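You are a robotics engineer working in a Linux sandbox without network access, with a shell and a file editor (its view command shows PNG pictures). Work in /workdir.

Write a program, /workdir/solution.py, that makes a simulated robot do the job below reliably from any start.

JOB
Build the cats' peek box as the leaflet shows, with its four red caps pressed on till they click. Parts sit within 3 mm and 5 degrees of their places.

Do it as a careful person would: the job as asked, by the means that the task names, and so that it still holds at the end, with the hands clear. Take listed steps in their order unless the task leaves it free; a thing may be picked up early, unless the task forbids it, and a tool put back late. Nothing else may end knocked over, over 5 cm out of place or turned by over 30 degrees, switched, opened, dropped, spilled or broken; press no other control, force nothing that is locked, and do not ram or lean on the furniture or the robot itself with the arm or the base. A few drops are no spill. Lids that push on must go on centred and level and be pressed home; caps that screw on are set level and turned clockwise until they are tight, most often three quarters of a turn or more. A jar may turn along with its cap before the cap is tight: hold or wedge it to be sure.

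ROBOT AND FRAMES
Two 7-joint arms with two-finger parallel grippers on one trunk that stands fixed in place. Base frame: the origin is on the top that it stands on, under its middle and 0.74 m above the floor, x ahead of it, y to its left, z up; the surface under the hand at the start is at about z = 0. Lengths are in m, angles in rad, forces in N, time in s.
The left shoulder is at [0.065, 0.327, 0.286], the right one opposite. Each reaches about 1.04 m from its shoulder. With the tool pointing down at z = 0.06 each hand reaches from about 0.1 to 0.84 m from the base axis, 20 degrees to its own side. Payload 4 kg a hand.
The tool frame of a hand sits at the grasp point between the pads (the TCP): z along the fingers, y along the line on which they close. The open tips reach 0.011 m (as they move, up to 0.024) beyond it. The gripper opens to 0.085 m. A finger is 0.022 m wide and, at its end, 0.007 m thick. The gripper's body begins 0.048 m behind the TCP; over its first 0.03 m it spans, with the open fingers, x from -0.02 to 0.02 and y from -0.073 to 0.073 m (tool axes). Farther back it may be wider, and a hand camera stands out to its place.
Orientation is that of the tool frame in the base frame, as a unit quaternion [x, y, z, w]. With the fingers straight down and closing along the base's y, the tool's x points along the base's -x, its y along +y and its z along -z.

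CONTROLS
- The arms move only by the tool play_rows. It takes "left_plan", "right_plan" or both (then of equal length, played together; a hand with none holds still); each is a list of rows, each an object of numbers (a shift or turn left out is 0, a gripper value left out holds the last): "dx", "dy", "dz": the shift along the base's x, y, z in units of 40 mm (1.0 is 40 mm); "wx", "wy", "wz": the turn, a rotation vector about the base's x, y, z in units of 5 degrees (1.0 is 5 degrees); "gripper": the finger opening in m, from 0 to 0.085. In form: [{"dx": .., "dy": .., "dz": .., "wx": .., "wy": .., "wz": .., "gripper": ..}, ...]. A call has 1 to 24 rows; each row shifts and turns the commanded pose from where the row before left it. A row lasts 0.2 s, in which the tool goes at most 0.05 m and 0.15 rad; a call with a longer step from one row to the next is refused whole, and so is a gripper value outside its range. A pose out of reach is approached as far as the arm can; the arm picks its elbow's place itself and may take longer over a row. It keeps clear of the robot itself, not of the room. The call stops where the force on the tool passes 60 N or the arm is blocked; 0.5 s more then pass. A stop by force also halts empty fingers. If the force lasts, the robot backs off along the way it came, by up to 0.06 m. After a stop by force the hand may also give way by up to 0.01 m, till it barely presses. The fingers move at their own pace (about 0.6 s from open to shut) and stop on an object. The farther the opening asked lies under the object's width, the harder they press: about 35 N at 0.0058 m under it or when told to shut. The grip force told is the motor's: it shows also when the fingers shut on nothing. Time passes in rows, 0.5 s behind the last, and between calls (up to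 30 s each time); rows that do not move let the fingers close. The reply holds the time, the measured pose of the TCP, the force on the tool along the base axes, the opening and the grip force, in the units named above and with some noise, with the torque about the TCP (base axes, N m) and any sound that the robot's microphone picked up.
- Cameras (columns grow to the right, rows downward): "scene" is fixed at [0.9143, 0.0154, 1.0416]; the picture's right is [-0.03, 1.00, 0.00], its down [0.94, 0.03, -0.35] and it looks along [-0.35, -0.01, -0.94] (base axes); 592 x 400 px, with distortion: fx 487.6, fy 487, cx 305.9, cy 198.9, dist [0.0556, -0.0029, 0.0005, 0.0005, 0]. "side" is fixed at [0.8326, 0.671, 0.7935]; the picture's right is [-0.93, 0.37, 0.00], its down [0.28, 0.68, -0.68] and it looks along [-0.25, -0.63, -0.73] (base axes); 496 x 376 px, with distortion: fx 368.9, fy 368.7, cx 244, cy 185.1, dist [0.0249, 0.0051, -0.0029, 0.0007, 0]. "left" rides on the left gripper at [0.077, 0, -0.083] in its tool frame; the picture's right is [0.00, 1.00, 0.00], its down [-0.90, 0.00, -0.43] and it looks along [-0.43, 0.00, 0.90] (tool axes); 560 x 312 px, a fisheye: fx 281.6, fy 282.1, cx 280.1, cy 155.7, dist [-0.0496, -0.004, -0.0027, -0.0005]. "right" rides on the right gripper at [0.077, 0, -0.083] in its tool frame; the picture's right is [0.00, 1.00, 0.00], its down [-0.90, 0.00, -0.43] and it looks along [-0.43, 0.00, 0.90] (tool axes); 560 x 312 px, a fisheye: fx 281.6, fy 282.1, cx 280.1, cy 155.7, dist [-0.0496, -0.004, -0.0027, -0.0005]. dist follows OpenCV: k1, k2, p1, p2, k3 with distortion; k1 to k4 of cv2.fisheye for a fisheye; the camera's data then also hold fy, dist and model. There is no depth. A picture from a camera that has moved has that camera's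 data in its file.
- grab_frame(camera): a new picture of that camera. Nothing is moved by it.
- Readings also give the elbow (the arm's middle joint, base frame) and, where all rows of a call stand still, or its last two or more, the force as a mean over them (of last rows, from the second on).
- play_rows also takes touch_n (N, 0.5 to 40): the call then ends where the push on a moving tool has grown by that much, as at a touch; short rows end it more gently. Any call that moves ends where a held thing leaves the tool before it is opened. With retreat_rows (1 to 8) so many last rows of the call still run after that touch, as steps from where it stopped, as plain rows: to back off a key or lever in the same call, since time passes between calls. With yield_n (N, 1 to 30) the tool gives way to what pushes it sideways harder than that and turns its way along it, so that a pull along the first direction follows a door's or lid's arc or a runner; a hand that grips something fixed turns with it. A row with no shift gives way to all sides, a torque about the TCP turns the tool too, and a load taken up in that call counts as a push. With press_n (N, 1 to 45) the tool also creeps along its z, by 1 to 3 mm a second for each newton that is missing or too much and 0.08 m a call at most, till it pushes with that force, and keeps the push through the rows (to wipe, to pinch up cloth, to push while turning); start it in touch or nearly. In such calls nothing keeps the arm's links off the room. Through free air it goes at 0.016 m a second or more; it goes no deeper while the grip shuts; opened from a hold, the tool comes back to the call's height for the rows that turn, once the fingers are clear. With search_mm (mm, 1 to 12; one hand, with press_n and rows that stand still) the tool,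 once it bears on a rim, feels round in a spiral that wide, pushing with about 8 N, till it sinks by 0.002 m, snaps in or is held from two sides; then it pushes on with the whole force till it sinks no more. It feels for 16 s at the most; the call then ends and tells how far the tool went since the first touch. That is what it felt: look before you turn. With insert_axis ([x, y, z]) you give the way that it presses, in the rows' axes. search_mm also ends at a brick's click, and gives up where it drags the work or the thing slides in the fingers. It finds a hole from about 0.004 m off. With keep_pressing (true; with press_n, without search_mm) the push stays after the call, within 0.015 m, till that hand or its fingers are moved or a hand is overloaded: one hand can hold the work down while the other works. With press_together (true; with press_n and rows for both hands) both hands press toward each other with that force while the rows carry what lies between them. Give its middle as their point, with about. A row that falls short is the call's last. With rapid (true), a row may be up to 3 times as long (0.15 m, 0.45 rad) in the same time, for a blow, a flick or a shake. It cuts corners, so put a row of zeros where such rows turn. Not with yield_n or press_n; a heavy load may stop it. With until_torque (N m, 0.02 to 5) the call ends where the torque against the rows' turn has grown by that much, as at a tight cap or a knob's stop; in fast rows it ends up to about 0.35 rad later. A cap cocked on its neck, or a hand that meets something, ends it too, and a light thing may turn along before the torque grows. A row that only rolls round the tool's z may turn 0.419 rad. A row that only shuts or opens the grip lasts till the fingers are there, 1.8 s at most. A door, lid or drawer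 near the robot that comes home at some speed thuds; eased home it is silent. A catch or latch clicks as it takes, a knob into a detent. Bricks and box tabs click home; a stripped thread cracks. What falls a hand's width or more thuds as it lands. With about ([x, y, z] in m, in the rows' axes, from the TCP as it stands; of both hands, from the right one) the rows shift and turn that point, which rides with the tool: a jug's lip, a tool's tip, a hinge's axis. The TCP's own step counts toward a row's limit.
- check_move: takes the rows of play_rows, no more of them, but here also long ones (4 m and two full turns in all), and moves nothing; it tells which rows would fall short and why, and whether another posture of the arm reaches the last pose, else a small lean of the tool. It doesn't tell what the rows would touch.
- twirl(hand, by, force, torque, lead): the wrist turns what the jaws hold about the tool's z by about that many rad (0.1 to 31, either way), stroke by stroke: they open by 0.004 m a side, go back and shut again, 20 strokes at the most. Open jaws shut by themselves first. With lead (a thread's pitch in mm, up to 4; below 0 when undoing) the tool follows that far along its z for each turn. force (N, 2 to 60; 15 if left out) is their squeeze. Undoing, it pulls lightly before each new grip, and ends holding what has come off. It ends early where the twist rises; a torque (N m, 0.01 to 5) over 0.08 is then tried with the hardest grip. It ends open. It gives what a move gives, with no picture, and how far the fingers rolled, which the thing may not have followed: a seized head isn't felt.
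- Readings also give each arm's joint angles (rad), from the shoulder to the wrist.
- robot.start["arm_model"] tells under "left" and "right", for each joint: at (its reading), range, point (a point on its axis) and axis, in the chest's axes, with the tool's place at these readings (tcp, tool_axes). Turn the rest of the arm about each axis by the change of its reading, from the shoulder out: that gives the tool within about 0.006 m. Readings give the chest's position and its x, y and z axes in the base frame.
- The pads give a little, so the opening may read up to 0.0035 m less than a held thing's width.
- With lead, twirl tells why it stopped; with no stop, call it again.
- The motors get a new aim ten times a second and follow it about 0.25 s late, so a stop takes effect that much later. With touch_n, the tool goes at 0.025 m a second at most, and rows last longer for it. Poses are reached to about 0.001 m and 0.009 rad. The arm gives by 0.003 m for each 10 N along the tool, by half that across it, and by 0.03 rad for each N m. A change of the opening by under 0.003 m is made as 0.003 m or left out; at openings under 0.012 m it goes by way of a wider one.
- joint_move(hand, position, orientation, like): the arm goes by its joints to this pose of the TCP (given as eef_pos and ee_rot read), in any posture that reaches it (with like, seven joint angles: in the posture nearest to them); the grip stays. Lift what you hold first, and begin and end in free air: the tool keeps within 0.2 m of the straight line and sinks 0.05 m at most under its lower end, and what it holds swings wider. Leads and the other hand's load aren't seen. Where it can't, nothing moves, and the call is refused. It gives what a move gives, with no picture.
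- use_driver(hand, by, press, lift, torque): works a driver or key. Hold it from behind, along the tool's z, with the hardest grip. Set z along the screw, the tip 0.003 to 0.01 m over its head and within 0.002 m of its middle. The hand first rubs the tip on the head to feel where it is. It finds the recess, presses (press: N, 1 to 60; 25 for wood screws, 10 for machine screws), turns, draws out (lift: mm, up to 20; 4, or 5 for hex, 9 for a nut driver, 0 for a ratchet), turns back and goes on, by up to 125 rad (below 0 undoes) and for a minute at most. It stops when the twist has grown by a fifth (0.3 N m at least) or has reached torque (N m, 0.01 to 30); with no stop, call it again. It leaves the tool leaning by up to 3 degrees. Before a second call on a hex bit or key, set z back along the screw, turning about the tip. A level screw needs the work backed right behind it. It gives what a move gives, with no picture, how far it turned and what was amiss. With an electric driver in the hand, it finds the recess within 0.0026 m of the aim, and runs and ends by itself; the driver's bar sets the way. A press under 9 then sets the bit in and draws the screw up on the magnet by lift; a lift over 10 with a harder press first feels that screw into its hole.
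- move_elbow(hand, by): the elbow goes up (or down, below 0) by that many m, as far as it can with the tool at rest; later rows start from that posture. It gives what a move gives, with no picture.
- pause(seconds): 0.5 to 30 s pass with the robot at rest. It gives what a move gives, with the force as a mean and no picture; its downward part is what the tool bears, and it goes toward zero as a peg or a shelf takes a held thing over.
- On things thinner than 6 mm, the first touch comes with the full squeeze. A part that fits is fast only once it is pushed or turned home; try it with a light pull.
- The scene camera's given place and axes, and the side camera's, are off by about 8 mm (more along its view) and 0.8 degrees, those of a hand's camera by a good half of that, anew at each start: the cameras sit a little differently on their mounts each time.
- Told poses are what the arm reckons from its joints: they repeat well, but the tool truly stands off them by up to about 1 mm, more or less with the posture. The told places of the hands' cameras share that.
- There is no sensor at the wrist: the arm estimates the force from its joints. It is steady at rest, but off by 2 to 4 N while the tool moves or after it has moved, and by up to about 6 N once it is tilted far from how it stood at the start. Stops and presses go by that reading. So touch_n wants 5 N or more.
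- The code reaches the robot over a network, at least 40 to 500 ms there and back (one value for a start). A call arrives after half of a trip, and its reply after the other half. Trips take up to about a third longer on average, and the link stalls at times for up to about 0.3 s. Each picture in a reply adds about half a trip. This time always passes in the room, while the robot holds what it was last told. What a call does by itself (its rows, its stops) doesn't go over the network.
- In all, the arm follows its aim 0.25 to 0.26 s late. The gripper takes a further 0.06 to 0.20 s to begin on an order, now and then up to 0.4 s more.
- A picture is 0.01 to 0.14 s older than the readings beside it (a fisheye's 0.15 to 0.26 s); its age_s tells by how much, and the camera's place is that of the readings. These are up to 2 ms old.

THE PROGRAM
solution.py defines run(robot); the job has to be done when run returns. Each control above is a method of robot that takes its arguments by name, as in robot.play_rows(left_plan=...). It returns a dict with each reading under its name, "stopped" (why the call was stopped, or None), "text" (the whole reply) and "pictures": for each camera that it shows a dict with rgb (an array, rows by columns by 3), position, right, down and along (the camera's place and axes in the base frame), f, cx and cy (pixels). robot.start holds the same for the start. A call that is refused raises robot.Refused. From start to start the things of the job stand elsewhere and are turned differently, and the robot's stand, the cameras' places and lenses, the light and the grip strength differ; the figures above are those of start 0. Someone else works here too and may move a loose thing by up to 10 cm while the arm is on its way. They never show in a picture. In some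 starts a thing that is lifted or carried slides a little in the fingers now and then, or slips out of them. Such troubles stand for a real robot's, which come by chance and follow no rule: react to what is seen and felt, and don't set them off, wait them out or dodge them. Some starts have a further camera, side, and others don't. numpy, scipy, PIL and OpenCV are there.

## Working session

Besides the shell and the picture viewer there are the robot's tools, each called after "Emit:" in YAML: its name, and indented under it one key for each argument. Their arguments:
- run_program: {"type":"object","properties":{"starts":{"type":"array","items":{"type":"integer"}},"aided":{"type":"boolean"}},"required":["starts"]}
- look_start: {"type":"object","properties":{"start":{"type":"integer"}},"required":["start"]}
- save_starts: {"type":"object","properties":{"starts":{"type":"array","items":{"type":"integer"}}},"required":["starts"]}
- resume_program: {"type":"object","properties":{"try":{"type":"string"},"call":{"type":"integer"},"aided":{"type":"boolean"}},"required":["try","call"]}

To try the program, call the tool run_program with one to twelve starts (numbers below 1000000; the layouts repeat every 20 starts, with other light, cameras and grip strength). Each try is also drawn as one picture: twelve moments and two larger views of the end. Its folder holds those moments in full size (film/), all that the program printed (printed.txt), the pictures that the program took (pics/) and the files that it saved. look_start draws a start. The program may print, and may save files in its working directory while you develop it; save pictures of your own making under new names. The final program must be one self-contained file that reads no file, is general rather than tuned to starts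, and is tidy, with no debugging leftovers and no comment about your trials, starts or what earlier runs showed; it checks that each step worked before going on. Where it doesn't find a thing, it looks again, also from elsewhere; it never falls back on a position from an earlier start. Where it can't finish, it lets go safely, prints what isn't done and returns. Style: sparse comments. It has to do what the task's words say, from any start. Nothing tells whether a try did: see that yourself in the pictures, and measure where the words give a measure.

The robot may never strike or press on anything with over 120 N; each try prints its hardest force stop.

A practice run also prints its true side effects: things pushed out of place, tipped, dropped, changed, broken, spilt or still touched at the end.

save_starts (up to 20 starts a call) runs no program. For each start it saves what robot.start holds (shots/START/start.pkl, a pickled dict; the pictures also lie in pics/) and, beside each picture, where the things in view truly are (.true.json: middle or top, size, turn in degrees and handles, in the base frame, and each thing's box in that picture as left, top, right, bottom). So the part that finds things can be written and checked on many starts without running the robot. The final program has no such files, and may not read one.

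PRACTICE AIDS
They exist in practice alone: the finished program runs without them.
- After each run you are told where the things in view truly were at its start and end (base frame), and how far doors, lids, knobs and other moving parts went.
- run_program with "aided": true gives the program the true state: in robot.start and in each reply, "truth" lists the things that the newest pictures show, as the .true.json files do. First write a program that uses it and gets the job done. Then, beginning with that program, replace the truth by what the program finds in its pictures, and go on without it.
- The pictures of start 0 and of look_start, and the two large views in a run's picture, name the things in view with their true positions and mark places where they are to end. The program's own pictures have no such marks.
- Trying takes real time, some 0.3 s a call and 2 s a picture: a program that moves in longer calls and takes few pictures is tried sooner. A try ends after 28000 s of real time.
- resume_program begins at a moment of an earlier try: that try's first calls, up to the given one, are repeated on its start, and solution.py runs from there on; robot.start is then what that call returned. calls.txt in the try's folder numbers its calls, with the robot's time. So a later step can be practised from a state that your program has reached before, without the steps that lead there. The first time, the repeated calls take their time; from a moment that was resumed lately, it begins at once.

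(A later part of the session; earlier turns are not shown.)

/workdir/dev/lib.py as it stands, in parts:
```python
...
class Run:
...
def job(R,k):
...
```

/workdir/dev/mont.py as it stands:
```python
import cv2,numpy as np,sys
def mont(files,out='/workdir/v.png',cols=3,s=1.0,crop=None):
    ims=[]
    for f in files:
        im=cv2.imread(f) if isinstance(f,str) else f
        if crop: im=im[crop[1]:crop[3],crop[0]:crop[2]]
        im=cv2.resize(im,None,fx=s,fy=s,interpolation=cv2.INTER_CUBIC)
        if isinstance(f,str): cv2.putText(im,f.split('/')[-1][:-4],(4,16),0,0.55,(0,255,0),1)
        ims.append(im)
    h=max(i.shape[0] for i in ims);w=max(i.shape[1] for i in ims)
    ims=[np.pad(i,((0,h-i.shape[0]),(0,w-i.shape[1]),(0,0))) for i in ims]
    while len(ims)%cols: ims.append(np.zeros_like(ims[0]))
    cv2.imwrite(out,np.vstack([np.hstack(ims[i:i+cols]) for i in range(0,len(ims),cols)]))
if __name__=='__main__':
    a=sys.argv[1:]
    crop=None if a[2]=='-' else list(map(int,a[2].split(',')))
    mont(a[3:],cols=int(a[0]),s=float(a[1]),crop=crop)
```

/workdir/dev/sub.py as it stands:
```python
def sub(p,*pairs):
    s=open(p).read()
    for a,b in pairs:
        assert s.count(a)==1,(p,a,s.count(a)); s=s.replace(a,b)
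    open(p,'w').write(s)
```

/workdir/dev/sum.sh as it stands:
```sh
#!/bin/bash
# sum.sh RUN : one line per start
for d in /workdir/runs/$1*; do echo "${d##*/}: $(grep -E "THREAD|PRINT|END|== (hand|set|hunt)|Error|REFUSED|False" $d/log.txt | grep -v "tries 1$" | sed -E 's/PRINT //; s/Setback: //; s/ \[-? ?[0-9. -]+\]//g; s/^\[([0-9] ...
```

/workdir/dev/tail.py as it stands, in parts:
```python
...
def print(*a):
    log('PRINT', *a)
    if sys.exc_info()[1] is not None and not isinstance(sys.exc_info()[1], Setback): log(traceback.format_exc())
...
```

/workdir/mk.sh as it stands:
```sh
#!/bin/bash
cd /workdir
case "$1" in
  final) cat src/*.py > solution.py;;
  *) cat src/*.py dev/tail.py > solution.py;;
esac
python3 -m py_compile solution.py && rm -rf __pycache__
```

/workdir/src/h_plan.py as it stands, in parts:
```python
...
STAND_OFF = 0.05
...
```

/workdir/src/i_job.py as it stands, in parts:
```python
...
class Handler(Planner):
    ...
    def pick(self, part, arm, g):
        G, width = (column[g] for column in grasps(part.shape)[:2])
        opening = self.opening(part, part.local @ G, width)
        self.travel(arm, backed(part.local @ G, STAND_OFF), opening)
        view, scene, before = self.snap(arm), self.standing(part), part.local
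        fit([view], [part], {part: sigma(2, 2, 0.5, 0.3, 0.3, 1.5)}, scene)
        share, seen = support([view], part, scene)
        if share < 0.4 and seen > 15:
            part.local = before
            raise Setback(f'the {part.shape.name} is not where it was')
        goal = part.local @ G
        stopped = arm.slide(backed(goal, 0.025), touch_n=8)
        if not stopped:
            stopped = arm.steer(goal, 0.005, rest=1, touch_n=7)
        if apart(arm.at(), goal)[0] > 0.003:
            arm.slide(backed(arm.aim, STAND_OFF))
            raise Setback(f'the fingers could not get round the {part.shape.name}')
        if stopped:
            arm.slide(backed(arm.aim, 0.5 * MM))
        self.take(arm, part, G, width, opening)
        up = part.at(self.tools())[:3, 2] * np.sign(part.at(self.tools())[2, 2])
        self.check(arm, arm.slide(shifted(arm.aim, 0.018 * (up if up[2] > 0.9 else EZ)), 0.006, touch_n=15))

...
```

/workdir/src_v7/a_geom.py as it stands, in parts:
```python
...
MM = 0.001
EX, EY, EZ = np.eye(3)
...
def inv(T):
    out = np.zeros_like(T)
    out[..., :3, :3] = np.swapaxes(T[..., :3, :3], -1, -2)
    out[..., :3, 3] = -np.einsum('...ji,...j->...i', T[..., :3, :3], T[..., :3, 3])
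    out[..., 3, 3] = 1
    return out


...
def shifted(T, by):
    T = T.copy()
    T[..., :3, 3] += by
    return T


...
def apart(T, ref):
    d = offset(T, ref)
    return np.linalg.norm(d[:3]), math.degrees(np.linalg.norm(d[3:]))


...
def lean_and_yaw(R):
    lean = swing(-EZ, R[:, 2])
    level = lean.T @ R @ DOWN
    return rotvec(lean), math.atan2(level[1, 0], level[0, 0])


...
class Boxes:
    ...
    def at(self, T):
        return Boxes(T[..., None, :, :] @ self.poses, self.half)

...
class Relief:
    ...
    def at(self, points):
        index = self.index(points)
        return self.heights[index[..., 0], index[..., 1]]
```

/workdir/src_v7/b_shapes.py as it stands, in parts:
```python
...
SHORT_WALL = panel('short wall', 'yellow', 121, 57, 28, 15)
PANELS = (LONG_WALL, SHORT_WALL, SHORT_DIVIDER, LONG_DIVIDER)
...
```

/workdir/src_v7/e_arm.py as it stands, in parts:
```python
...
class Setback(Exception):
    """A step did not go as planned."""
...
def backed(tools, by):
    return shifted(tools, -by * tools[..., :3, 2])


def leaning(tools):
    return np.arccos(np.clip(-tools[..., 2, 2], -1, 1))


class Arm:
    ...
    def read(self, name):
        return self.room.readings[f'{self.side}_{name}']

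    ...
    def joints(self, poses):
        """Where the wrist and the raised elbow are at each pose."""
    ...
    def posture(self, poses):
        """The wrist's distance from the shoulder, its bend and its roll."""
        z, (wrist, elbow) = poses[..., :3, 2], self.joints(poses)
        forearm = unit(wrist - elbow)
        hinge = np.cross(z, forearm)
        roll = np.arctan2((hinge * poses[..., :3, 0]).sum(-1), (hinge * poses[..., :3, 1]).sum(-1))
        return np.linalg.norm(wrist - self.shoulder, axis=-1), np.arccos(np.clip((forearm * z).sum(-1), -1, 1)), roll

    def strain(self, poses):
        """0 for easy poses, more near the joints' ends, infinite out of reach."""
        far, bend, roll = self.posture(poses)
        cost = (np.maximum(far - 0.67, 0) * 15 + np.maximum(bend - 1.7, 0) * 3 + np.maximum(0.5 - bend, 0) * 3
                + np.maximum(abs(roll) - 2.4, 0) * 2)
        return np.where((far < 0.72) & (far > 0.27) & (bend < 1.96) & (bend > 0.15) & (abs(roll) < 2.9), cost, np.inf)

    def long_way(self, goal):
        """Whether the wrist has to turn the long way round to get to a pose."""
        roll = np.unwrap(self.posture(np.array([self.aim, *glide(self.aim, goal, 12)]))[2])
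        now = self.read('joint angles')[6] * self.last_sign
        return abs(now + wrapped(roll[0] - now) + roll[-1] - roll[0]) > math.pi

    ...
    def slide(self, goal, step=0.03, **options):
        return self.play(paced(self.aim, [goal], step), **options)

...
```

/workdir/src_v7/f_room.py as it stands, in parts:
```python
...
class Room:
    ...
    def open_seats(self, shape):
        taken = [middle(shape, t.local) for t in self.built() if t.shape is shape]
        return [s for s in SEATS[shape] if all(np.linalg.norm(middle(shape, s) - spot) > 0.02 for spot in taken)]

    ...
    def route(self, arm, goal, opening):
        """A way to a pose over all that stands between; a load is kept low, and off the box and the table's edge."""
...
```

```bash
cd /workdir && cat > /tmp/e.py <<'EOF'
exec(open('dev/sub.py').read())
sub('src/i_job.py',
("""        goal = part.local @ G
        stopped = arm.slide(backed(goal, 0.025), touch_n=8)
""","""        # To catch a flat panel by its edges, the tips have to graze the ground as they shut.
        goal = backed(part.local @ G, -1.7 * MM * (part.shape in PANELS and width > 0.02))
        stopped = arm.slide(backed(goal, 0.025), touch_n=8)
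"""),
("""        if apart(arm.at(), goal)[0] > 0.003:
            arm.slide(backed(arm.aim, STAND_OFF))
            raise Setback(f'the fingers could not""","""        if min(apart(arm.at(), T)[0] for T in (goal, part.local @ G)) > 0.003:
            arm.slide(backed(arm.aim, STAND_OFF))
            raise Setback(f'the fingers could not"""))
EOF
python3 /tmp/e.py && python3 dev/resume.py 035_start338 149
```

```text
resume 035_start338 call 614
```

Emit:
resume_program:
  try: "035_start338"
  call: 614
  aided: true

```text
start 338: the program ran to its end; ended at 1788 s after 406 calls; force stops 0; side effects: none; picture: runs/036_start338/film.png
truly, at the start (base frame, m): corner post middle [0.672, -0.447, 0.052], turned -52.0 degrees; corner post middle [0.635, -0.339, 0.053], turned 90.0 degrees; corner post middle [0.578, -0.524, 0.013], turned 161.0 degrees; corner post middle [0.692, -0.221, 0.052], turned 130.0 degrees; long wall middle [0.455, 0.255, 0.038], turned 90.0 degrees; short wall middle [0.555, 0.255, 0.039], turned 90.0 degrees; long wall middle [0.405, 0.255, 0.038], turned 90.0 degrees; short wall middle [0.505, 0.255, 0.039], turned 90.0 degrees; long divider middle [0.655, 0.255, 0.04], turned 90.0 degrees; short divider middle [0.605, 0.255, 0.041], turned 90.0 degrees; peek box lid middle [0.465, -0.305, 0.033], turned 90.0 degrees; post cap middle [0.697, -0.02, 0.02], turned -89.0 degrees; post cap middle [0.591, -0.227, 0.02], turned 149.0 degrees; post cap middle [0.648, -0.025, 0.02], turned -177.0 degrees; post cap middle [0.648, 0.07, 0.02], turned 90.0 degrees; peek box floor middle [0.5, -0.02, 0.018], turned 90.0 degrees
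truly, at the end (base frame, m): corner post middle [0.571, -0.115, 0.057], turned 89.0 degrees; corner post middle [0.438, 0.08, 0.057], turned -90.0 degrees; corner post middle [0.572, 0.079, 0.057], turned 180.0 degrees; corner post middle [0.437, -0.114, 0.057], turned -1.0 degrees; long wall middle [0.572, -0.018, 0.054], turned -90.0 degrees; short wall middle [0.505, 0.08, 0.055], turned -1.0 degrees; long wall middle [0.437, -0.017, 0.054], turned 89.0 degrees; short wall middle [0.504, -0.114, 0.055], turned 0.0 degrees; long divider middle [0.504, -0.017, 0.052], turned -91.0 degrees; short divider middle [0.505, -0.018, 0.053], turned 180.0 degrees; peek box lid middle [0.504, -0.018, 0.099], turned 89.0 degrees; post cap middle [0.571, -0.115, 0.1], turned -162.0 degrees; post cap middle [0.438, 0.08, 0.1], turned -118.0 degrees; post cap middle [0.437, -0.114, 0.1], turned 178.0 degrees; post cap middle [0.572, 0.079, 0.1], turned 179.0 degrees
```

```bash
cd /workdir && cut -c1-200 runs/036_start338/log.txt | head -14; dev/sum.sh 036
```

```text
[0 0] == add short wall #1
[10 1067] cand short wall [((0.8), [320, 304, 3]), ((0.8), [320, 304, 3])] #2
[10 1067] inspect short wall True +3 0.8 293 [347 312   3] z[-0.96 -0.28 -0.  ] yaw107 true[ 0.3 -0.8  0.3] yaw107.0 tilt90 #3
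[10 1067] PLAN short wall 4.94 [347 312   3] z[-0.96 -0.28 -0.  ] yaw107 seat [-97.   0.  16.] right [ 20 -17  28] z[0. 1. 0.] yaw0 left [-30   0  63] z[ 0.  0. -1.] yaw180 lean 0 0 cpu 0.7 #4
[19 1090] take right err [ 0.34  0.24 -0.96  0.26  0.3  -0.07] true[ 0.1 -0.5  0. ] yaw107.0 tilt90
[20 1092]    width 0.0571 33.6 [-0.1, -0.1, 1.3]
[21 1093] == hand_over  #5
[29 1110] gauge [0.77 0.8  0.6 ] inhand [-0.2  0.2  0.5 -0.1  0.   0.3] floor [0. 0. 0. 0.] obs [-0.5 -0.1 -0. ] err  #6
[32 1114] gauge [0.78 0.83 0.62] inhand [-0.3  0.2  0.6 -0.1  0.   0.3] floor [0. 0. 0. 0.] obs [-0.2 -0.2  0.3] err  #7
[33 1117] take left err [-0.02  0.03  0.21 -0.22 -0.    0.46] true[-0.4  0.2  0.2] yaw19.0 tilt46
[34 1118]    width 0.0048 31.9 [0.4, -1.2, -1.0]
[40 1130] check left hand would fall short: row 5, 6, 7, 8, 9, 10, 11, 12, 13, 16, 17 (row 5: joint 6, 7 at its end (1 is at the shoulder); short by 0.041 m and 0.332 rad; another posture of the arm r
[41 1132] REFUSED joint_move it found no way there; nothing moved
[41 1132] PRINT Setback: a move was refused: it found no way there; nothing moved
036_start338: 21 == hand_over  #5|41 REFUSED joint_move it found no way there; nothing moved|41 a move was refused: it found no way there; nothing moved|61 REFUSED joint_move it found no way there; nothing moved|61 a move was refused: it found no way there; nothing moved|81 REFUSED joint_move it found no way there; nothing moved|81 a move was refused: it found no way there; nothing moved|81 == set_down  #28|113 REFUSED joint_move it found no way there; nothing moved|116 REFUSED joint_move it found no way there; nothing moved|127 == hand_over  #43|401 The peek box is built.|401 END cpu 111 MB 236|
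```

```bash
cd /workdir && grep -vE "sits|register" runs/036_start338/log.txt | awk -F'[][ ]' '$2>=40 && $2<=160' | cut -c1-330; python3 - <<'EOF'
exec(open('/workdir/dev/lib.py').read())
R=Run('036_start338')
for n in (20,26,27,28,33,39,41,61):
    nm,q=R.R[n]
    if 'left_joint angles' in q: print(n,nm,q['left_joint angles'],q['left_eef_pos'],q['left_elbow'])
print([ (k,d['tag'],d['n']) for k,d in R.D.items()][:12])
o=R.D[1]['origin']; print(o['arm_model']['left']['range'])
EOF
grep -hc "REFUSED" runs/0{25,27,28,31,35}_*/log.txt | tr '\n' ' '; grep -h "would fall short" runs/0{25,27,28,31,35}_*/log.txt | sed -E 's/.*\(row [0-9]+: //; s/;.*//' | sort | uniq -c | sort -rn
```

```text
[40 1130] check left hand would fall short: row 5, 6, 7, 8, 9, 10, 11, 12, 13, 16, 17 (row 5: joint 6, 7 at its end (1 is at the shoulder); short by 0.041 m and 0.332 rad; another posture of the arm reaches the last pose)
[41 1132] REFUSED joint_move it found no way there; nothing moved
[41 1132] PRINT Setback: a move was refused: it found no way there; nothing moved
[41 1132]       lift [181.62 186.21]
[42 1133] == review  #8
[60 1171] check left hand would fall short: row 5, 6, 7, 8, 9, 10, 11, 12, 13, 16, 17 (row 5: joint 7 at its end (1 is at the shoulder); short by 0.041 m and 0.367 rad; another posture of the arm reaches the last pose)
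[61 1172] REFUSED joint_move it found no way there; nothing moved
[61 1172] PRINT Setback: a move was refused: it found no way there; nothing moved
[61 1172]       lift [181.34 186.08]
[62 1172] == review  #18
[80 1210] check left hand would fall short: row 5, 6, 7, 8, 9, 10, 11, 12, 13, 16, 17 (row 5: joint 7 at its end (1 is at the shoulder); short by 0.041 m and 0.367 rad; another posture of the arm reaches the last pose)
[81 1210] REFUSED joint_move it found no way there; nothing moved
[81 1210] PRINT Setback: a move was refused: it found no way there; nothing moved
[81 1210] == set_down  #28
[85 1222]     play_rows stopped in row 9 (left hand): touch
[87 1224] == review  #29
[100 1247] == add short wall #39
[111 1272] check left hand would fall short: row 13, 14, 15, 16, 17 (row 13: the arm would meet the other arm; short by 0.031 m and 0.209 rad; no clear posture reaches the last pose from here)
[112 1272] check left hand would fall short: row 13, 14, 15, 16, 17 (row 13: the arm would meet the other arm; short by 0.031 m and 0.209 rad; no clear posture reaches the last pose from here)
[113 1273] REFUSED joint_move it found no way there; nothing moved
[114 1273] check left hand would fall short: row 14, 15, 16 (row 14: the arm would meet the other arm; short by 0.019 m and 0.105 rad; no clear posture reaches the last pose from here; it does with the tool turned by [-0.367, 0.367, -0.105] rad about the base axes)
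[115 1273] check left hand would fall short: row 14, 15, 16 (row 14: the arm would meet the other arm; short by 0.019 m and 0.105 rad; no clear posture reaches the last pose from here; it does with the tool turned by [-0.367, 0.367, -0.105] rad about the base axes)
[116 1274] REFUSED joint_move it found no way there; nothing moved
[120 1283] cand short wall [((0.81), [270, -328, 3]), ((0.81), [270, -328, 3])] #40
[120 1283] inspect short wall True +3 0.81 294 [ 297 -319    3] z[-0.95 -0.32 -0.  ] yaw-71 true[0.3 0.1 0.2] yaw-71.0 tilt90 #41
[120 1283] PLAN short wall 4.47 [ 297 -319    3] z[-0.95 -0.32 -0.  ] yaw-71 seat [-97.   0.  16.] left [-30  17  28] z[-0. -1. -0.] yaw0 right [30  0 63] z[ 0.  0. -1.] yaw-0 lean 0 0 cpu 0.9 #42
[125 1297] take left err [ 0.19  0.04 -1.22 -0.26  0.19  0.12] true[-0.1 -0.1 -0.1] yaw-71.0 tilt90
[126 1298]    width 0.0571 33.9 [1.5, 0.4, 2.2]
[127 1300] == hand_over  #43
[137 1320] gauge [0.73 0.84 0.76] inhand [0.3 0.7 0.4 0.1 0.2 0.4] floor [0. 0. 0. 0.] obs [-0.5 -0.3 -0.5] err  #44
[140 1324] gauge [0.73 0.85 0.66] inhand [0.3 0.7 0.3 0.3 0.2 0.4] floor [0. 0. 0. 0.] obs [-0.9  0.1 -0.8] err  #45
[141 1328] take right err [-0.75  0.43 -1.42 -0.17  0.18 -0.21] true[ 0.2 -0.3 -0.8] yaw-7.0 tilt134
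[142 1329]    width 0.0053 32.0 [0.1, -1.7, 1.5]
[154 1353] gauge [0.78 0.65 0.8 ] inhand [ 0.1  0.1  0.3  0.2 -0.3  0.1] floor [-0.6 -0.3  0.1  0.1] obs [-1.  -0.2  0.4] err [ 0.9  0.1 89.9  0.2 -0.  -0. ] #46
[155 1356]       lower 82.0 [0. 0.] [ 0.2  0.1 82.4 -0.2  0.4 -0.1] [-1.6, -0.5, -1.6]
[157 1356] gauge [0.78 0.75 0.8 ] inhand [-0.4  0.1 -0.2  0.2 -0.4  0. ] floor [-0.1 -0.2  0.1  0. ] obs [-0.9  0.   0.4] err [-0.3  0.2 82.8 -0.3  0.5 -0.1] #47
[158 1358]       lower 79.0 [0. 0.] [-0.5  0.2 78.6  0.3 -0.1  0. ] [-0.6, -1.1, -0.8]
[159 1360]       lower 75.5 [0. 0.] [ 0.  -0.3 75.4 -0.3 -0.1 -0.1] [-0.8, -0.9, -1.0]
[160 1362]       lower 66.0 [0. 0.] [-0.4 -0.3 66.1 -0.3 -0.1 -0.1] [-0.7, -0.3, -1.3]
20 play_rows [-0.066, 0.283, 0.553, 1.653, -0.157, 1.25, 2.744] [0.4214, 0.519, 0.279] [0.18, 0.344, 0.6891]
26 play_rows [-0.058, 0.808, 1.227, 2.138, -1.044, 1.756, -1.56] [0.3785, 0.3947, 0.1714] [0.3669, 0.3581, 0.572]
27 play_rows [-0.058, 0.808, 1.227, 2.138, -1.044, 1.756, -1.56] [0.3785, 0.3947, 0.1715] [0.3669, 0.3581, 0.572]
33 play_rows [0.052, 0.941, 1.114, 2.253, -1.267, 1.672, -1.517] [0.403, 0.3335, 0.1065] [0.403, 0.321, 0.5289]
39 play_rows [0.052, 0.941, 1.114, 2.253, -1.267, 1.672, -1.518] [0.403, 0.3334, 0.1065] [0.403, 0.321, 0.5289]
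[(1, 'add', 0), (2, 'cand', 10), (3, 'inspect', 10), (4, 'plan', 10), (5, 'hand_over', 21), (6, 'gauge', 29), (7, 'gauge', 32), (8, 'review', 42), (9, 'sits', 56), (10, 'sits', 56), (11, 'sits', 56), (12, 'sits', 56)]
[[-3.05433, 3.05433], [-2.19911, 2.19911], [-3.05433, 3.05433], [0.03491, 2.53073], [-3.05433, 3.05433], [-2.04204, 2.04204], [-3.05433, 3.05433]]
0 0 0 0 0 0 0 0 0 0 0 0 0 0 0 0 1 0 0 0 12 0 0 0 0 0 0 0 0 0 0 0 0 0 0 0 0 0 0 0 0 0 0 0 0 0 0 0 0 0      56 the arm would meet the other arm
     12 joint 4 at its end (1 is at the shoulder)
      6 joint 7 at its end (1 is at the shoulder)
      6 joint 5, 7 at its end (1 is at the shoulder)
      3 joint 1 at its end (1 is at the shoulder)
      1 joint 1, 7 at its end (1 is at the shoulder)
```

```bash
cd /workdir && cat > /tmp/t.py <<'EOF'
exec(open('/workdir/dev/lib.py').read())
R=Run('036_start338'); J,_=job(R,8); a=J.arms[0]
print('last_sign',a.last_sign,'j',a.read('joint angles'),'model',a.posture(a.aim), a.joints(a.aim))
print(a.aim)
part=a.held
for S in [s@w for s in J.open_seats(SHORT_WALL) for w in SHORT_WALL.alike]:
    goal=shifted(J.floor.at()@S,0.091*EZ)@inv(part.local)
    if leaning(goal)<0.2 and S[0,3]<0:
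        print('goal',goal[:3,3],np.degrees(lean_and_yaw(goal[:3,:3])[1]),a.posture(goal),a.strain(goal),'long',a.long_way(goal), 'start yaw',np.degrees(lean_and_yaw(a.aim[:3,:3])[1]))
        P=J.route(a,goal,None)
        for T in P: print('  ',T[:3,3]*1000,T[:3,2],np.array(a.posture(T)),a.joints(T)[0])
EOF
python3 /tmp/t.py; grep -l REFUSED runs/0{25,27,28,31,35}_*/log.txt; grep -B1 REFUSED runs/0{25,27,28,31,35}_*/log.txt | grep check | cut -c1-290 | head -8
```

```text
last_sign 1.0 j [0.262, 0.567, 1.353, 2.114, -1.019, 1.737, -1.927] model (np.float64(0.3824026675378963), np.float64(1.2202316495989103), np.float64(-2.3058101427119917)) (array([0.32, 0.54, 0.47]), array([0.15, 0.4 , 0.69]))
[[-0.95 -0.2   0.26  0.4 ]
 [-0.32  0.67 -0.67  0.33]
 [-0.04 -0.72 -0.7   0.25]
 [ 0.    0.    0.    1.  ]]
goal [ 0.53 -0.12  0.18] 179.54774598957192 (np.float64(0.6821390989498473), np.float64(1.433821507344925), np.float64(-0.7446839946475052)) 0.18208648424770824 long True start yaw 17.880512242880982
   [403.3 333.7 251. ] [ 0.26 -0.67 -0.7 ] [ 0.38  1.22 -2.31] [0.32 0.54 0.47]
   [403.3 333.7 251. ] [ 0.26 -0.67 -0.7 ] [ 0.38  1.22 -2.31] [0.32 0.54 0.47]
   [400.8  314.42 231.  ] [ 0.25 -0.65 -0.72] [ 0.36  1.13 -2.17] [0.32 0.52 0.45]
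   [398.3  295.15 211.  ] [ 0.24 -0.63 -0.74] [ 0.34  1.03 -2.03] [0.32 0.49 0.44]
   [395.8  275.87 191.  ] [ 0.24 -0.61 -0.75] [ 0.33  0.93 -1.88] [0.32 0.47 0.42]
   [393.3 256.6 171. ] [ 0.23 -0.59 -0.77] [ 0.31  0.84 -1.73] [0.32 0.44 0.41]
   [390.79 237.32 151.  ] [ 0.22 -0.57 -0.79] [ 0.3   0.75 -1.56] [0.32 0.41 0.4 ]
   [388.29 218.05 131.  ] [ 0.21 -0.55 -0.81] [ 0.29  0.66 -1.37] [0.32 0.39 0.38]
   [385.79 198.77 117.7 ] [ 0.2  -0.53 -0.82] [ 0.28  0.6  -1.21] [0.32 0.36 0.37]
   [383.29 179.5  137.7 ] [ 0.19 -0.51 -0.84] [ 0.29  0.57 -1.32] [0.32 0.34 0.4 ]
   [380.79 160.22 138.61] [ 0.19 -0.48 -0.86] [ 0.29  0.52 -1.31] [0.32 0.31 0.4 ]
   [378.29 140.95 138.61] [ 0.18 -0.46 -0.87] [ 0.29  0.47 -1.31] [0.32 0.28 0.41]
   [375.79 121.67 138.61] [ 0.17 -0.44 -0.88] [ 0.3   0.43 -1.34] [0.32 0.26 0.41]
   [373.29 102.4  118.61] [ 0.16 -0.41 -0.9 ] [ 0.3   0.36 -1.19] [0.32 0.23 0.4 ]
   [370.79  83.12  98.61] [ 0.15 -0.39 -0.91] [ 0.31  0.3  -1.04] [0.32 0.2  0.38]
   [368.28  63.85  95.03] [ 0.14 -0.36 -0.92] [ 0.32  0.27 -1.12] [0.33 0.18 0.38]
   [365.78  44.57  94.83] [ 0.13 -0.34 -0.93] [ 0.34  0.26 -1.29] [0.33 0.15 0.38]
   [363.28  25.3  104.12] [ 0.12 -0.31 -0.94] [ 0.36  0.29 -1.53] [0.33 0.12 0.4 ]
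   [360.78   6.02 124.12] [ 0.11 -0.29 -0.95] [ 0.38  0.39 -1.72] [0.33 0.1  0.42]
   [371.12  -7.41 144.12] [ 0.1  -0.26 -0.96] [ 0.41  0.51 -1.75] [0.34 0.07 0.44]
   [387.29 -18.2  164.12] [ 0.09 -0.24 -0.97] [ 0.44  0.63 -1.7 ] [0.36 0.06 0.46]
   [403.47 -28.98 164.12] [ 0.08 -0.21 -0.97] [ 0.47  0.7  -1.61] [0.38 0.04 0.47]
   [419.64 -39.76 164.12] [ 0.07 -0.19 -0.98] [ 0.5   0.77 -1.52] [0.4  0.02 0.47]
   [435.81 -50.54 163.35] [ 0.06 -0.16 -0.99] [ 0.52  0.84 -1.42] [ 0.42 -0.    0.47]
   [451.98 -61.32 176.71] [ 0.05 -0.13 -0.99] [ 0.55  0.95 -1.31] [ 0.44 -0.02  0.48]
   [468.16 -72.1  177.4 ] [ 0.04 -0.11 -0.99] [ 0.58  1.03 -1.21] [ 0.46 -0.04  0.49]
   [484.33 -82.88 177.88] [ 0.03 -0.08 -1.  ] [ 0.6   1.12 -1.09] [ 0.48 -0.06  0.49]
   [500.5  -93.67 178.  ] [ 0.02 -0.05 -1.  ] [ 0.63  1.21 -0.98] [ 0.5  -0.08  0.49]
   [ 516.67 -104.45  178.  ] [ 0.   -0.03 -1.  ] [ 0.66  1.31 -0.86] [ 0.52 -0.1   0.49]
   [ 532.85 -115.23  180.27] [-0.01 -0.   -1.  ] [ 0.68  1.43 -0.74] [ 0.53 -0.12  0.49]
   [ 532.85 -115.23  180.27] [-0.01 -0.   -1.  ] [ 0.68  1.43 -0.74] [ 0.53 -0.12  0.49]
   [ 532.85 -115.23  180.27] [-0.01 -0.   -1.  ] [ 0.68  1.43 -0.74] [ 0.53 -0.12  0.49]
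goal [ 0.47 -0.11  0.18] -0.45217918636371535 (np.float64(0.6395255814480504), np.float64(1.2878540274757801), np.float64(2.3248696388007577)) 0.0 long True start yaw 17.880512242880982
   [403.3 333.7 251. ] [ 0.26 -0.67 -0.7 ] [ 0.38  1.22 -2.31] [0.32 0.54 0.47]
   [403.3 333.7 251. ] [ 0.26 -0.67 -0.7 ] [ 0.38  1.22 -2.31] [0.32 0.54 0.47]
   [402.1  318.68 231.  ] [ 0.26 -0.66 -0.71] [ 0.37  1.14 -2.41] [0.32 0.52 0.45]
   [400.91 303.66 211.  ] [ 0.25 -0.65 -0.72] [ 0.35  1.06 -2.5 ] [0.32 0.5  0.43]
   [399.71 288.64 191.  ] [ 0.25 -0.63 -0.73] [ 0.33  0.98 -2.59] [0.32 0.49 0.42]
   [398.51 273.61 171.  ] [ 0.24 -0.62 -0.74] [ 0.32  0.9  -2.67] [0.32 0.47 0.4 ]
   [397.32 258.59 151.  ] [ 0.24 -0.61 -0.76] [ 0.31  0.82 -2.73] [0.32 0.45 0.38]
   [396.12 243.57 131.  ] [ 0.23 -0.6  -0.77] [ 0.29  0.75 -2.78] [0.32 0.43 0.37]
   [394.93 228.55 121.84] [ 0.23 -0.59 -0.78] [ 0.29  0.71 -2.88] [0.32 0.41 0.36]
   [393.73 213.53 126.71] [ 0.22 -0.57 -0.79] [ 0.28  0.68 -3.06] [0.32 0.39 0.37]
   [392.53 198.51 141.83] [ 0.22 -0.56 -0.8 ] [0.29 0.66 2.95] [0.32 0.37 0.39]
   [391.34 183.49 142.86] [ 0.21 -0.55 -0.81] [0.29 0.63 2.77] [0.33 0.35 0.39]
   [390.14 168.46 142.86] [ 0.21 -0.53 -0.82] [0.29 0.59 2.59] [0.33 0.33 0.4 ]
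   [388.94 153.44 142.86] [ 0.2  -0.52 -0.83] [0.29 0.55 2.4 ] [0.33 0.31 0.4 ]
   [387.75 138.42 142.73] [ 0.2  -0.51 -0.84] [0.29 0.52 2.21] [0.33 0.3  0.4 ]
   [386.55 123.4  138.49] [ 0.19 -0.49 -0.85] [0.3  0.48 2.04] [0.33 0.28 0.4 ]
   [385.36 108.38 138.49] [ 0.19 -0.48 -0.86] [0.3  0.44 1.82] [0.33 0.26 0.4 ]
   [384.16  93.36 138.49] [ 0.18 -0.47 -0.87] [0.31 0.41 1.59] [0.33 0.24 0.41]
   [382.96  78.34 143.51] [ 0.18 -0.45 -0.87] [0.32 0.39 1.29] [0.33 0.22 0.41]
   [381.77  63.31 145.71] [ 0.17 -0.44 -0.88] [0.33 0.37 1.01] [0.33 0.2  0.42]
   [380.57  48.29 145.71] [ 0.17 -0.42 -0.89] [0.34 0.36 0.74] [0.33 0.18 0.42]
   [379.37  33.27 145.71] [ 0.16 -0.41 -0.9 ] [0.35 0.35 0.46] [0.33 0.16 0.42]
   [378.18  18.25 132.2 ] [ 0.15 -0.39 -0.91] [0.35 0.31 0.28] [0.33 0.14 0.41]
   [376.98   3.23 135.62] [ 0.15 -0.38 -0.91] [ 0.37  0.33 -0.04] [0.33 0.12 0.42]
   [375.79 -11.79 135.62] [ 0.14 -0.36 -0.92] [ 0.38  0.34 -0.32] [0.33 0.1  0.42]
   [374.59 -26.81 135.62] [ 0.14 -0.35 -0.93] [ 0.39  0.36 -0.59] [0.33 0.08 0.42]
   [373.39 -41.84 134.97] [ 0.13 -0.33 -0.93] [ 0.41  0.38 -0.84] [0.33 0.06 0.42]
   [372.2  -56.86 130.36] [ 0.13 -0.32 -0.94] [ 0.42  0.4  -1.07] [0.33 0.04 0.42]
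   [371.   -71.88 126.1 ] [ 0.12 -0.3  -0.95] [ 0.43  0.43 -1.28] [0.33 0.02 0.42]
   [369.8  -86.9  118.02] [ 0.11 -0.29 -0.95] [ 0.45  0.44 -1.48] [0.33 0.   0.41]
   [ 368.61 -101.92  109.97] [ 0.11 -0.27 -0.96] [ 0.46  0.46 -1.67] [ 0.34 -0.02  0.41]
   [ 367.41 -116.94  102.88] [ 0.1  -0.26 -0.96] [ 0.47  0.49 -1.86] [ 0.34 -0.04  0.4 ]
   [ 366.21 -131.96   92.32] [ 0.1  -0.24 -0.97] [ 0.49  0.51 -2.04] [ 0.34 -0.06  0.39]
   [ 365.02 -146.99   97.27] [ 0.09 -0.23 -0.97] [ 0.51  0.58 -2.22] [ 0.34 -0.08  0.4 ]
   [ 363.82 -162.01  101.68] [ 0.08 -0.21 -0.97] [ 0.52  0.64 -2.39] [ 0.34 -0.1   0.4 ]
   [ 362.63 -177.03  102.16] [ 0.08 -0.19 -0.98] [ 0.54  0.7  -2.55] [ 0.34 -0.12  0.4 ]
   [ 361.43 -192.05  102.16] [ 0.07 -0.18 -0.98] [ 0.56  0.75 -2.71] [ 0.34 -0.14  0.41]
   [ 360.23 -207.07  102.24] [ 0.07 -0.16 -0.98] [ 0.57  0.81 -2.87] [ 0.34 -0.16  0.41]
   [ 369.27 -202.18  102.32] [ 0.06 -0.15 -0.99] [ 0.58  0.84 -2.98] [ 0.35 -0.16  0.41]
   [ 380.79 -192.47  102.36] [ 0.05 -0.13 -0.99] [ 0.58  0.87 -3.09] [ 0.36 -0.15  0.41]
   [ 392.31 -182.75  103.45] [ 0.05 -0.11 -0.99] [0.59 0.9  3.09] [ 0.38 -0.15  0.41]
   [ 403.83 -173.04  123.45] [ 0.04 -0.1  -0.99] [0.6  0.97 2.98] [ 0.39 -0.14  0.43]
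   [ 415.35 -163.33  143.45] [ 0.04 -0.08 -1.  ] [0.6  1.05 2.87] [ 0.4  -0.14  0.45]
   [ 426.87 -153.61  163.45] [ 0.03 -0.07 -1.  ] [0.61 1.13 2.76] [ 0.42 -0.13  0.47]
   [ 438.4 -143.9  178. ] [ 0.02 -0.05 -1.  ] [0.62 1.19 2.65] [ 0.43 -0.13  0.49]
   [ 449.92 -134.18  178.  ] [ 0.02 -0.03 -1.  ] [0.63 1.22 2.54] [ 0.44 -0.12  0.49]
   [ 461.44 -124.47  178.  ] [ 0.01 -0.02 -1.  ] [0.63 1.25 2.43] [ 0.46 -0.12  0.49]
   [ 472.96 -114.76  180.33] [ 0. -0. -1.] [0.64 1.29 2.32] [ 0.47 -0.11  0.49]
   [ 472.96 -114.76  180.33] [ 0. -0. -1.] [0.64 1.29 2.32] [ 0.47 -0.11  0.49]
   [ 472.96 -114.76  180.33] [ 0. -0. -1.] [0.64 1.29 2.32] [ 0.47 -0.11  0.49]
runs/027_start306/log.txt
runs/028_start310/log.txt
runs/027_start306/log.txt-[298 609] check right hand would fall short: row 10, 11, 12, 13, 14 (row 10: joint 7 at its end (1 is at the shoulder); short by 0.01 m and 0.192 rad; another posture of the arm reaches the last pose)
runs/028_start310/log.txt-[858 1884] check right hand would fall short: row 4, 5, 6, 7, 8, 9, 10, 11, 12, 13, 14, 15, 16, 17, 18, 19 (row 4: joint 4 at its end (1 is at the shoulder); short by 0.008 m and 0.052 rad; no clear posture reaches the last pose from here; it does with the tool tu
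runs/028_start310/log.txt-[860 1887] check right hand would fall short: row 4, 5, 6, 7, 8, 9, 10, 11, 12, 13, 14, 15, 16, 17, 18, 19 (row 4: joint 4 at its end (1 is at the shoulder); short by 0.016 m and 0.07 rad; no clear posture reaches the last pose from here; it does with the tool tur
runs/028_start310/log.txt-[862 1889] check right hand would fall short: row 4, 5, 6, 7, 8, 9, 10, 11, 12, 13, 14, 15, 16, 17, 18, 19 (row 4: joint 4 at its end (1 is at the shoulder); short by 0.016 m and 0.07 rad; no clear posture reaches the last pose from here; it does with the tool tur
runs/028_start310/log.txt-[864 1892] check right hand would fall short: row 4, 5, 6, 7, 8, 9, 10, 11, 12, 13, 14, 15, 16, 17, 18, 19 (row 4: joint 4 at its end (1 is at the shoulder); short by 0.016 m and 0.07 rad; no clear posture reaches the last pose from here; it does with the tool tur
runs/028_start310/log.txt-[866 1894] check right hand would fall short: row 4, 5, 6, 7, 8, 9, 10, 11, 12, 13, 14, 15, 16, 17, 18, 19 (row 4: joint 4 at its end (1 is at the shoulder); short by 0.016 m and 0.07 rad; no clear posture reaches the last pose from here; it does with the tool tur
runs/028_start310/log.txt-[868 1896] check right hand would fall short: row 4, 5, 6, 7, 8, 9, 10, 11, 12, 13, 14, 15, 16, 17, 18, 19 (row 4: joint 4 at its end (1 is at the shoulder); short by 0.016 m and 0.07 rad; no clear posture reaches the last pose from here; it does with the tool tur
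runs/028_start310/log.txt-[870 1899] check right hand would fall short: row 4, 5, 6, 7, 8, 9, 10, 11, 12, 13, 14, 15, 16, 17, 18, 19 (row 4: joint 4 at its end (1 is at the shoulder); short by 0.016 m and 0.07 rad; no clear posture reaches the last pose from here; it does with the tool tur
```

```bash
cd /workdir && ./mk.sh && awk 'length>120' src/*.py | wc -l
```

```text
0
```

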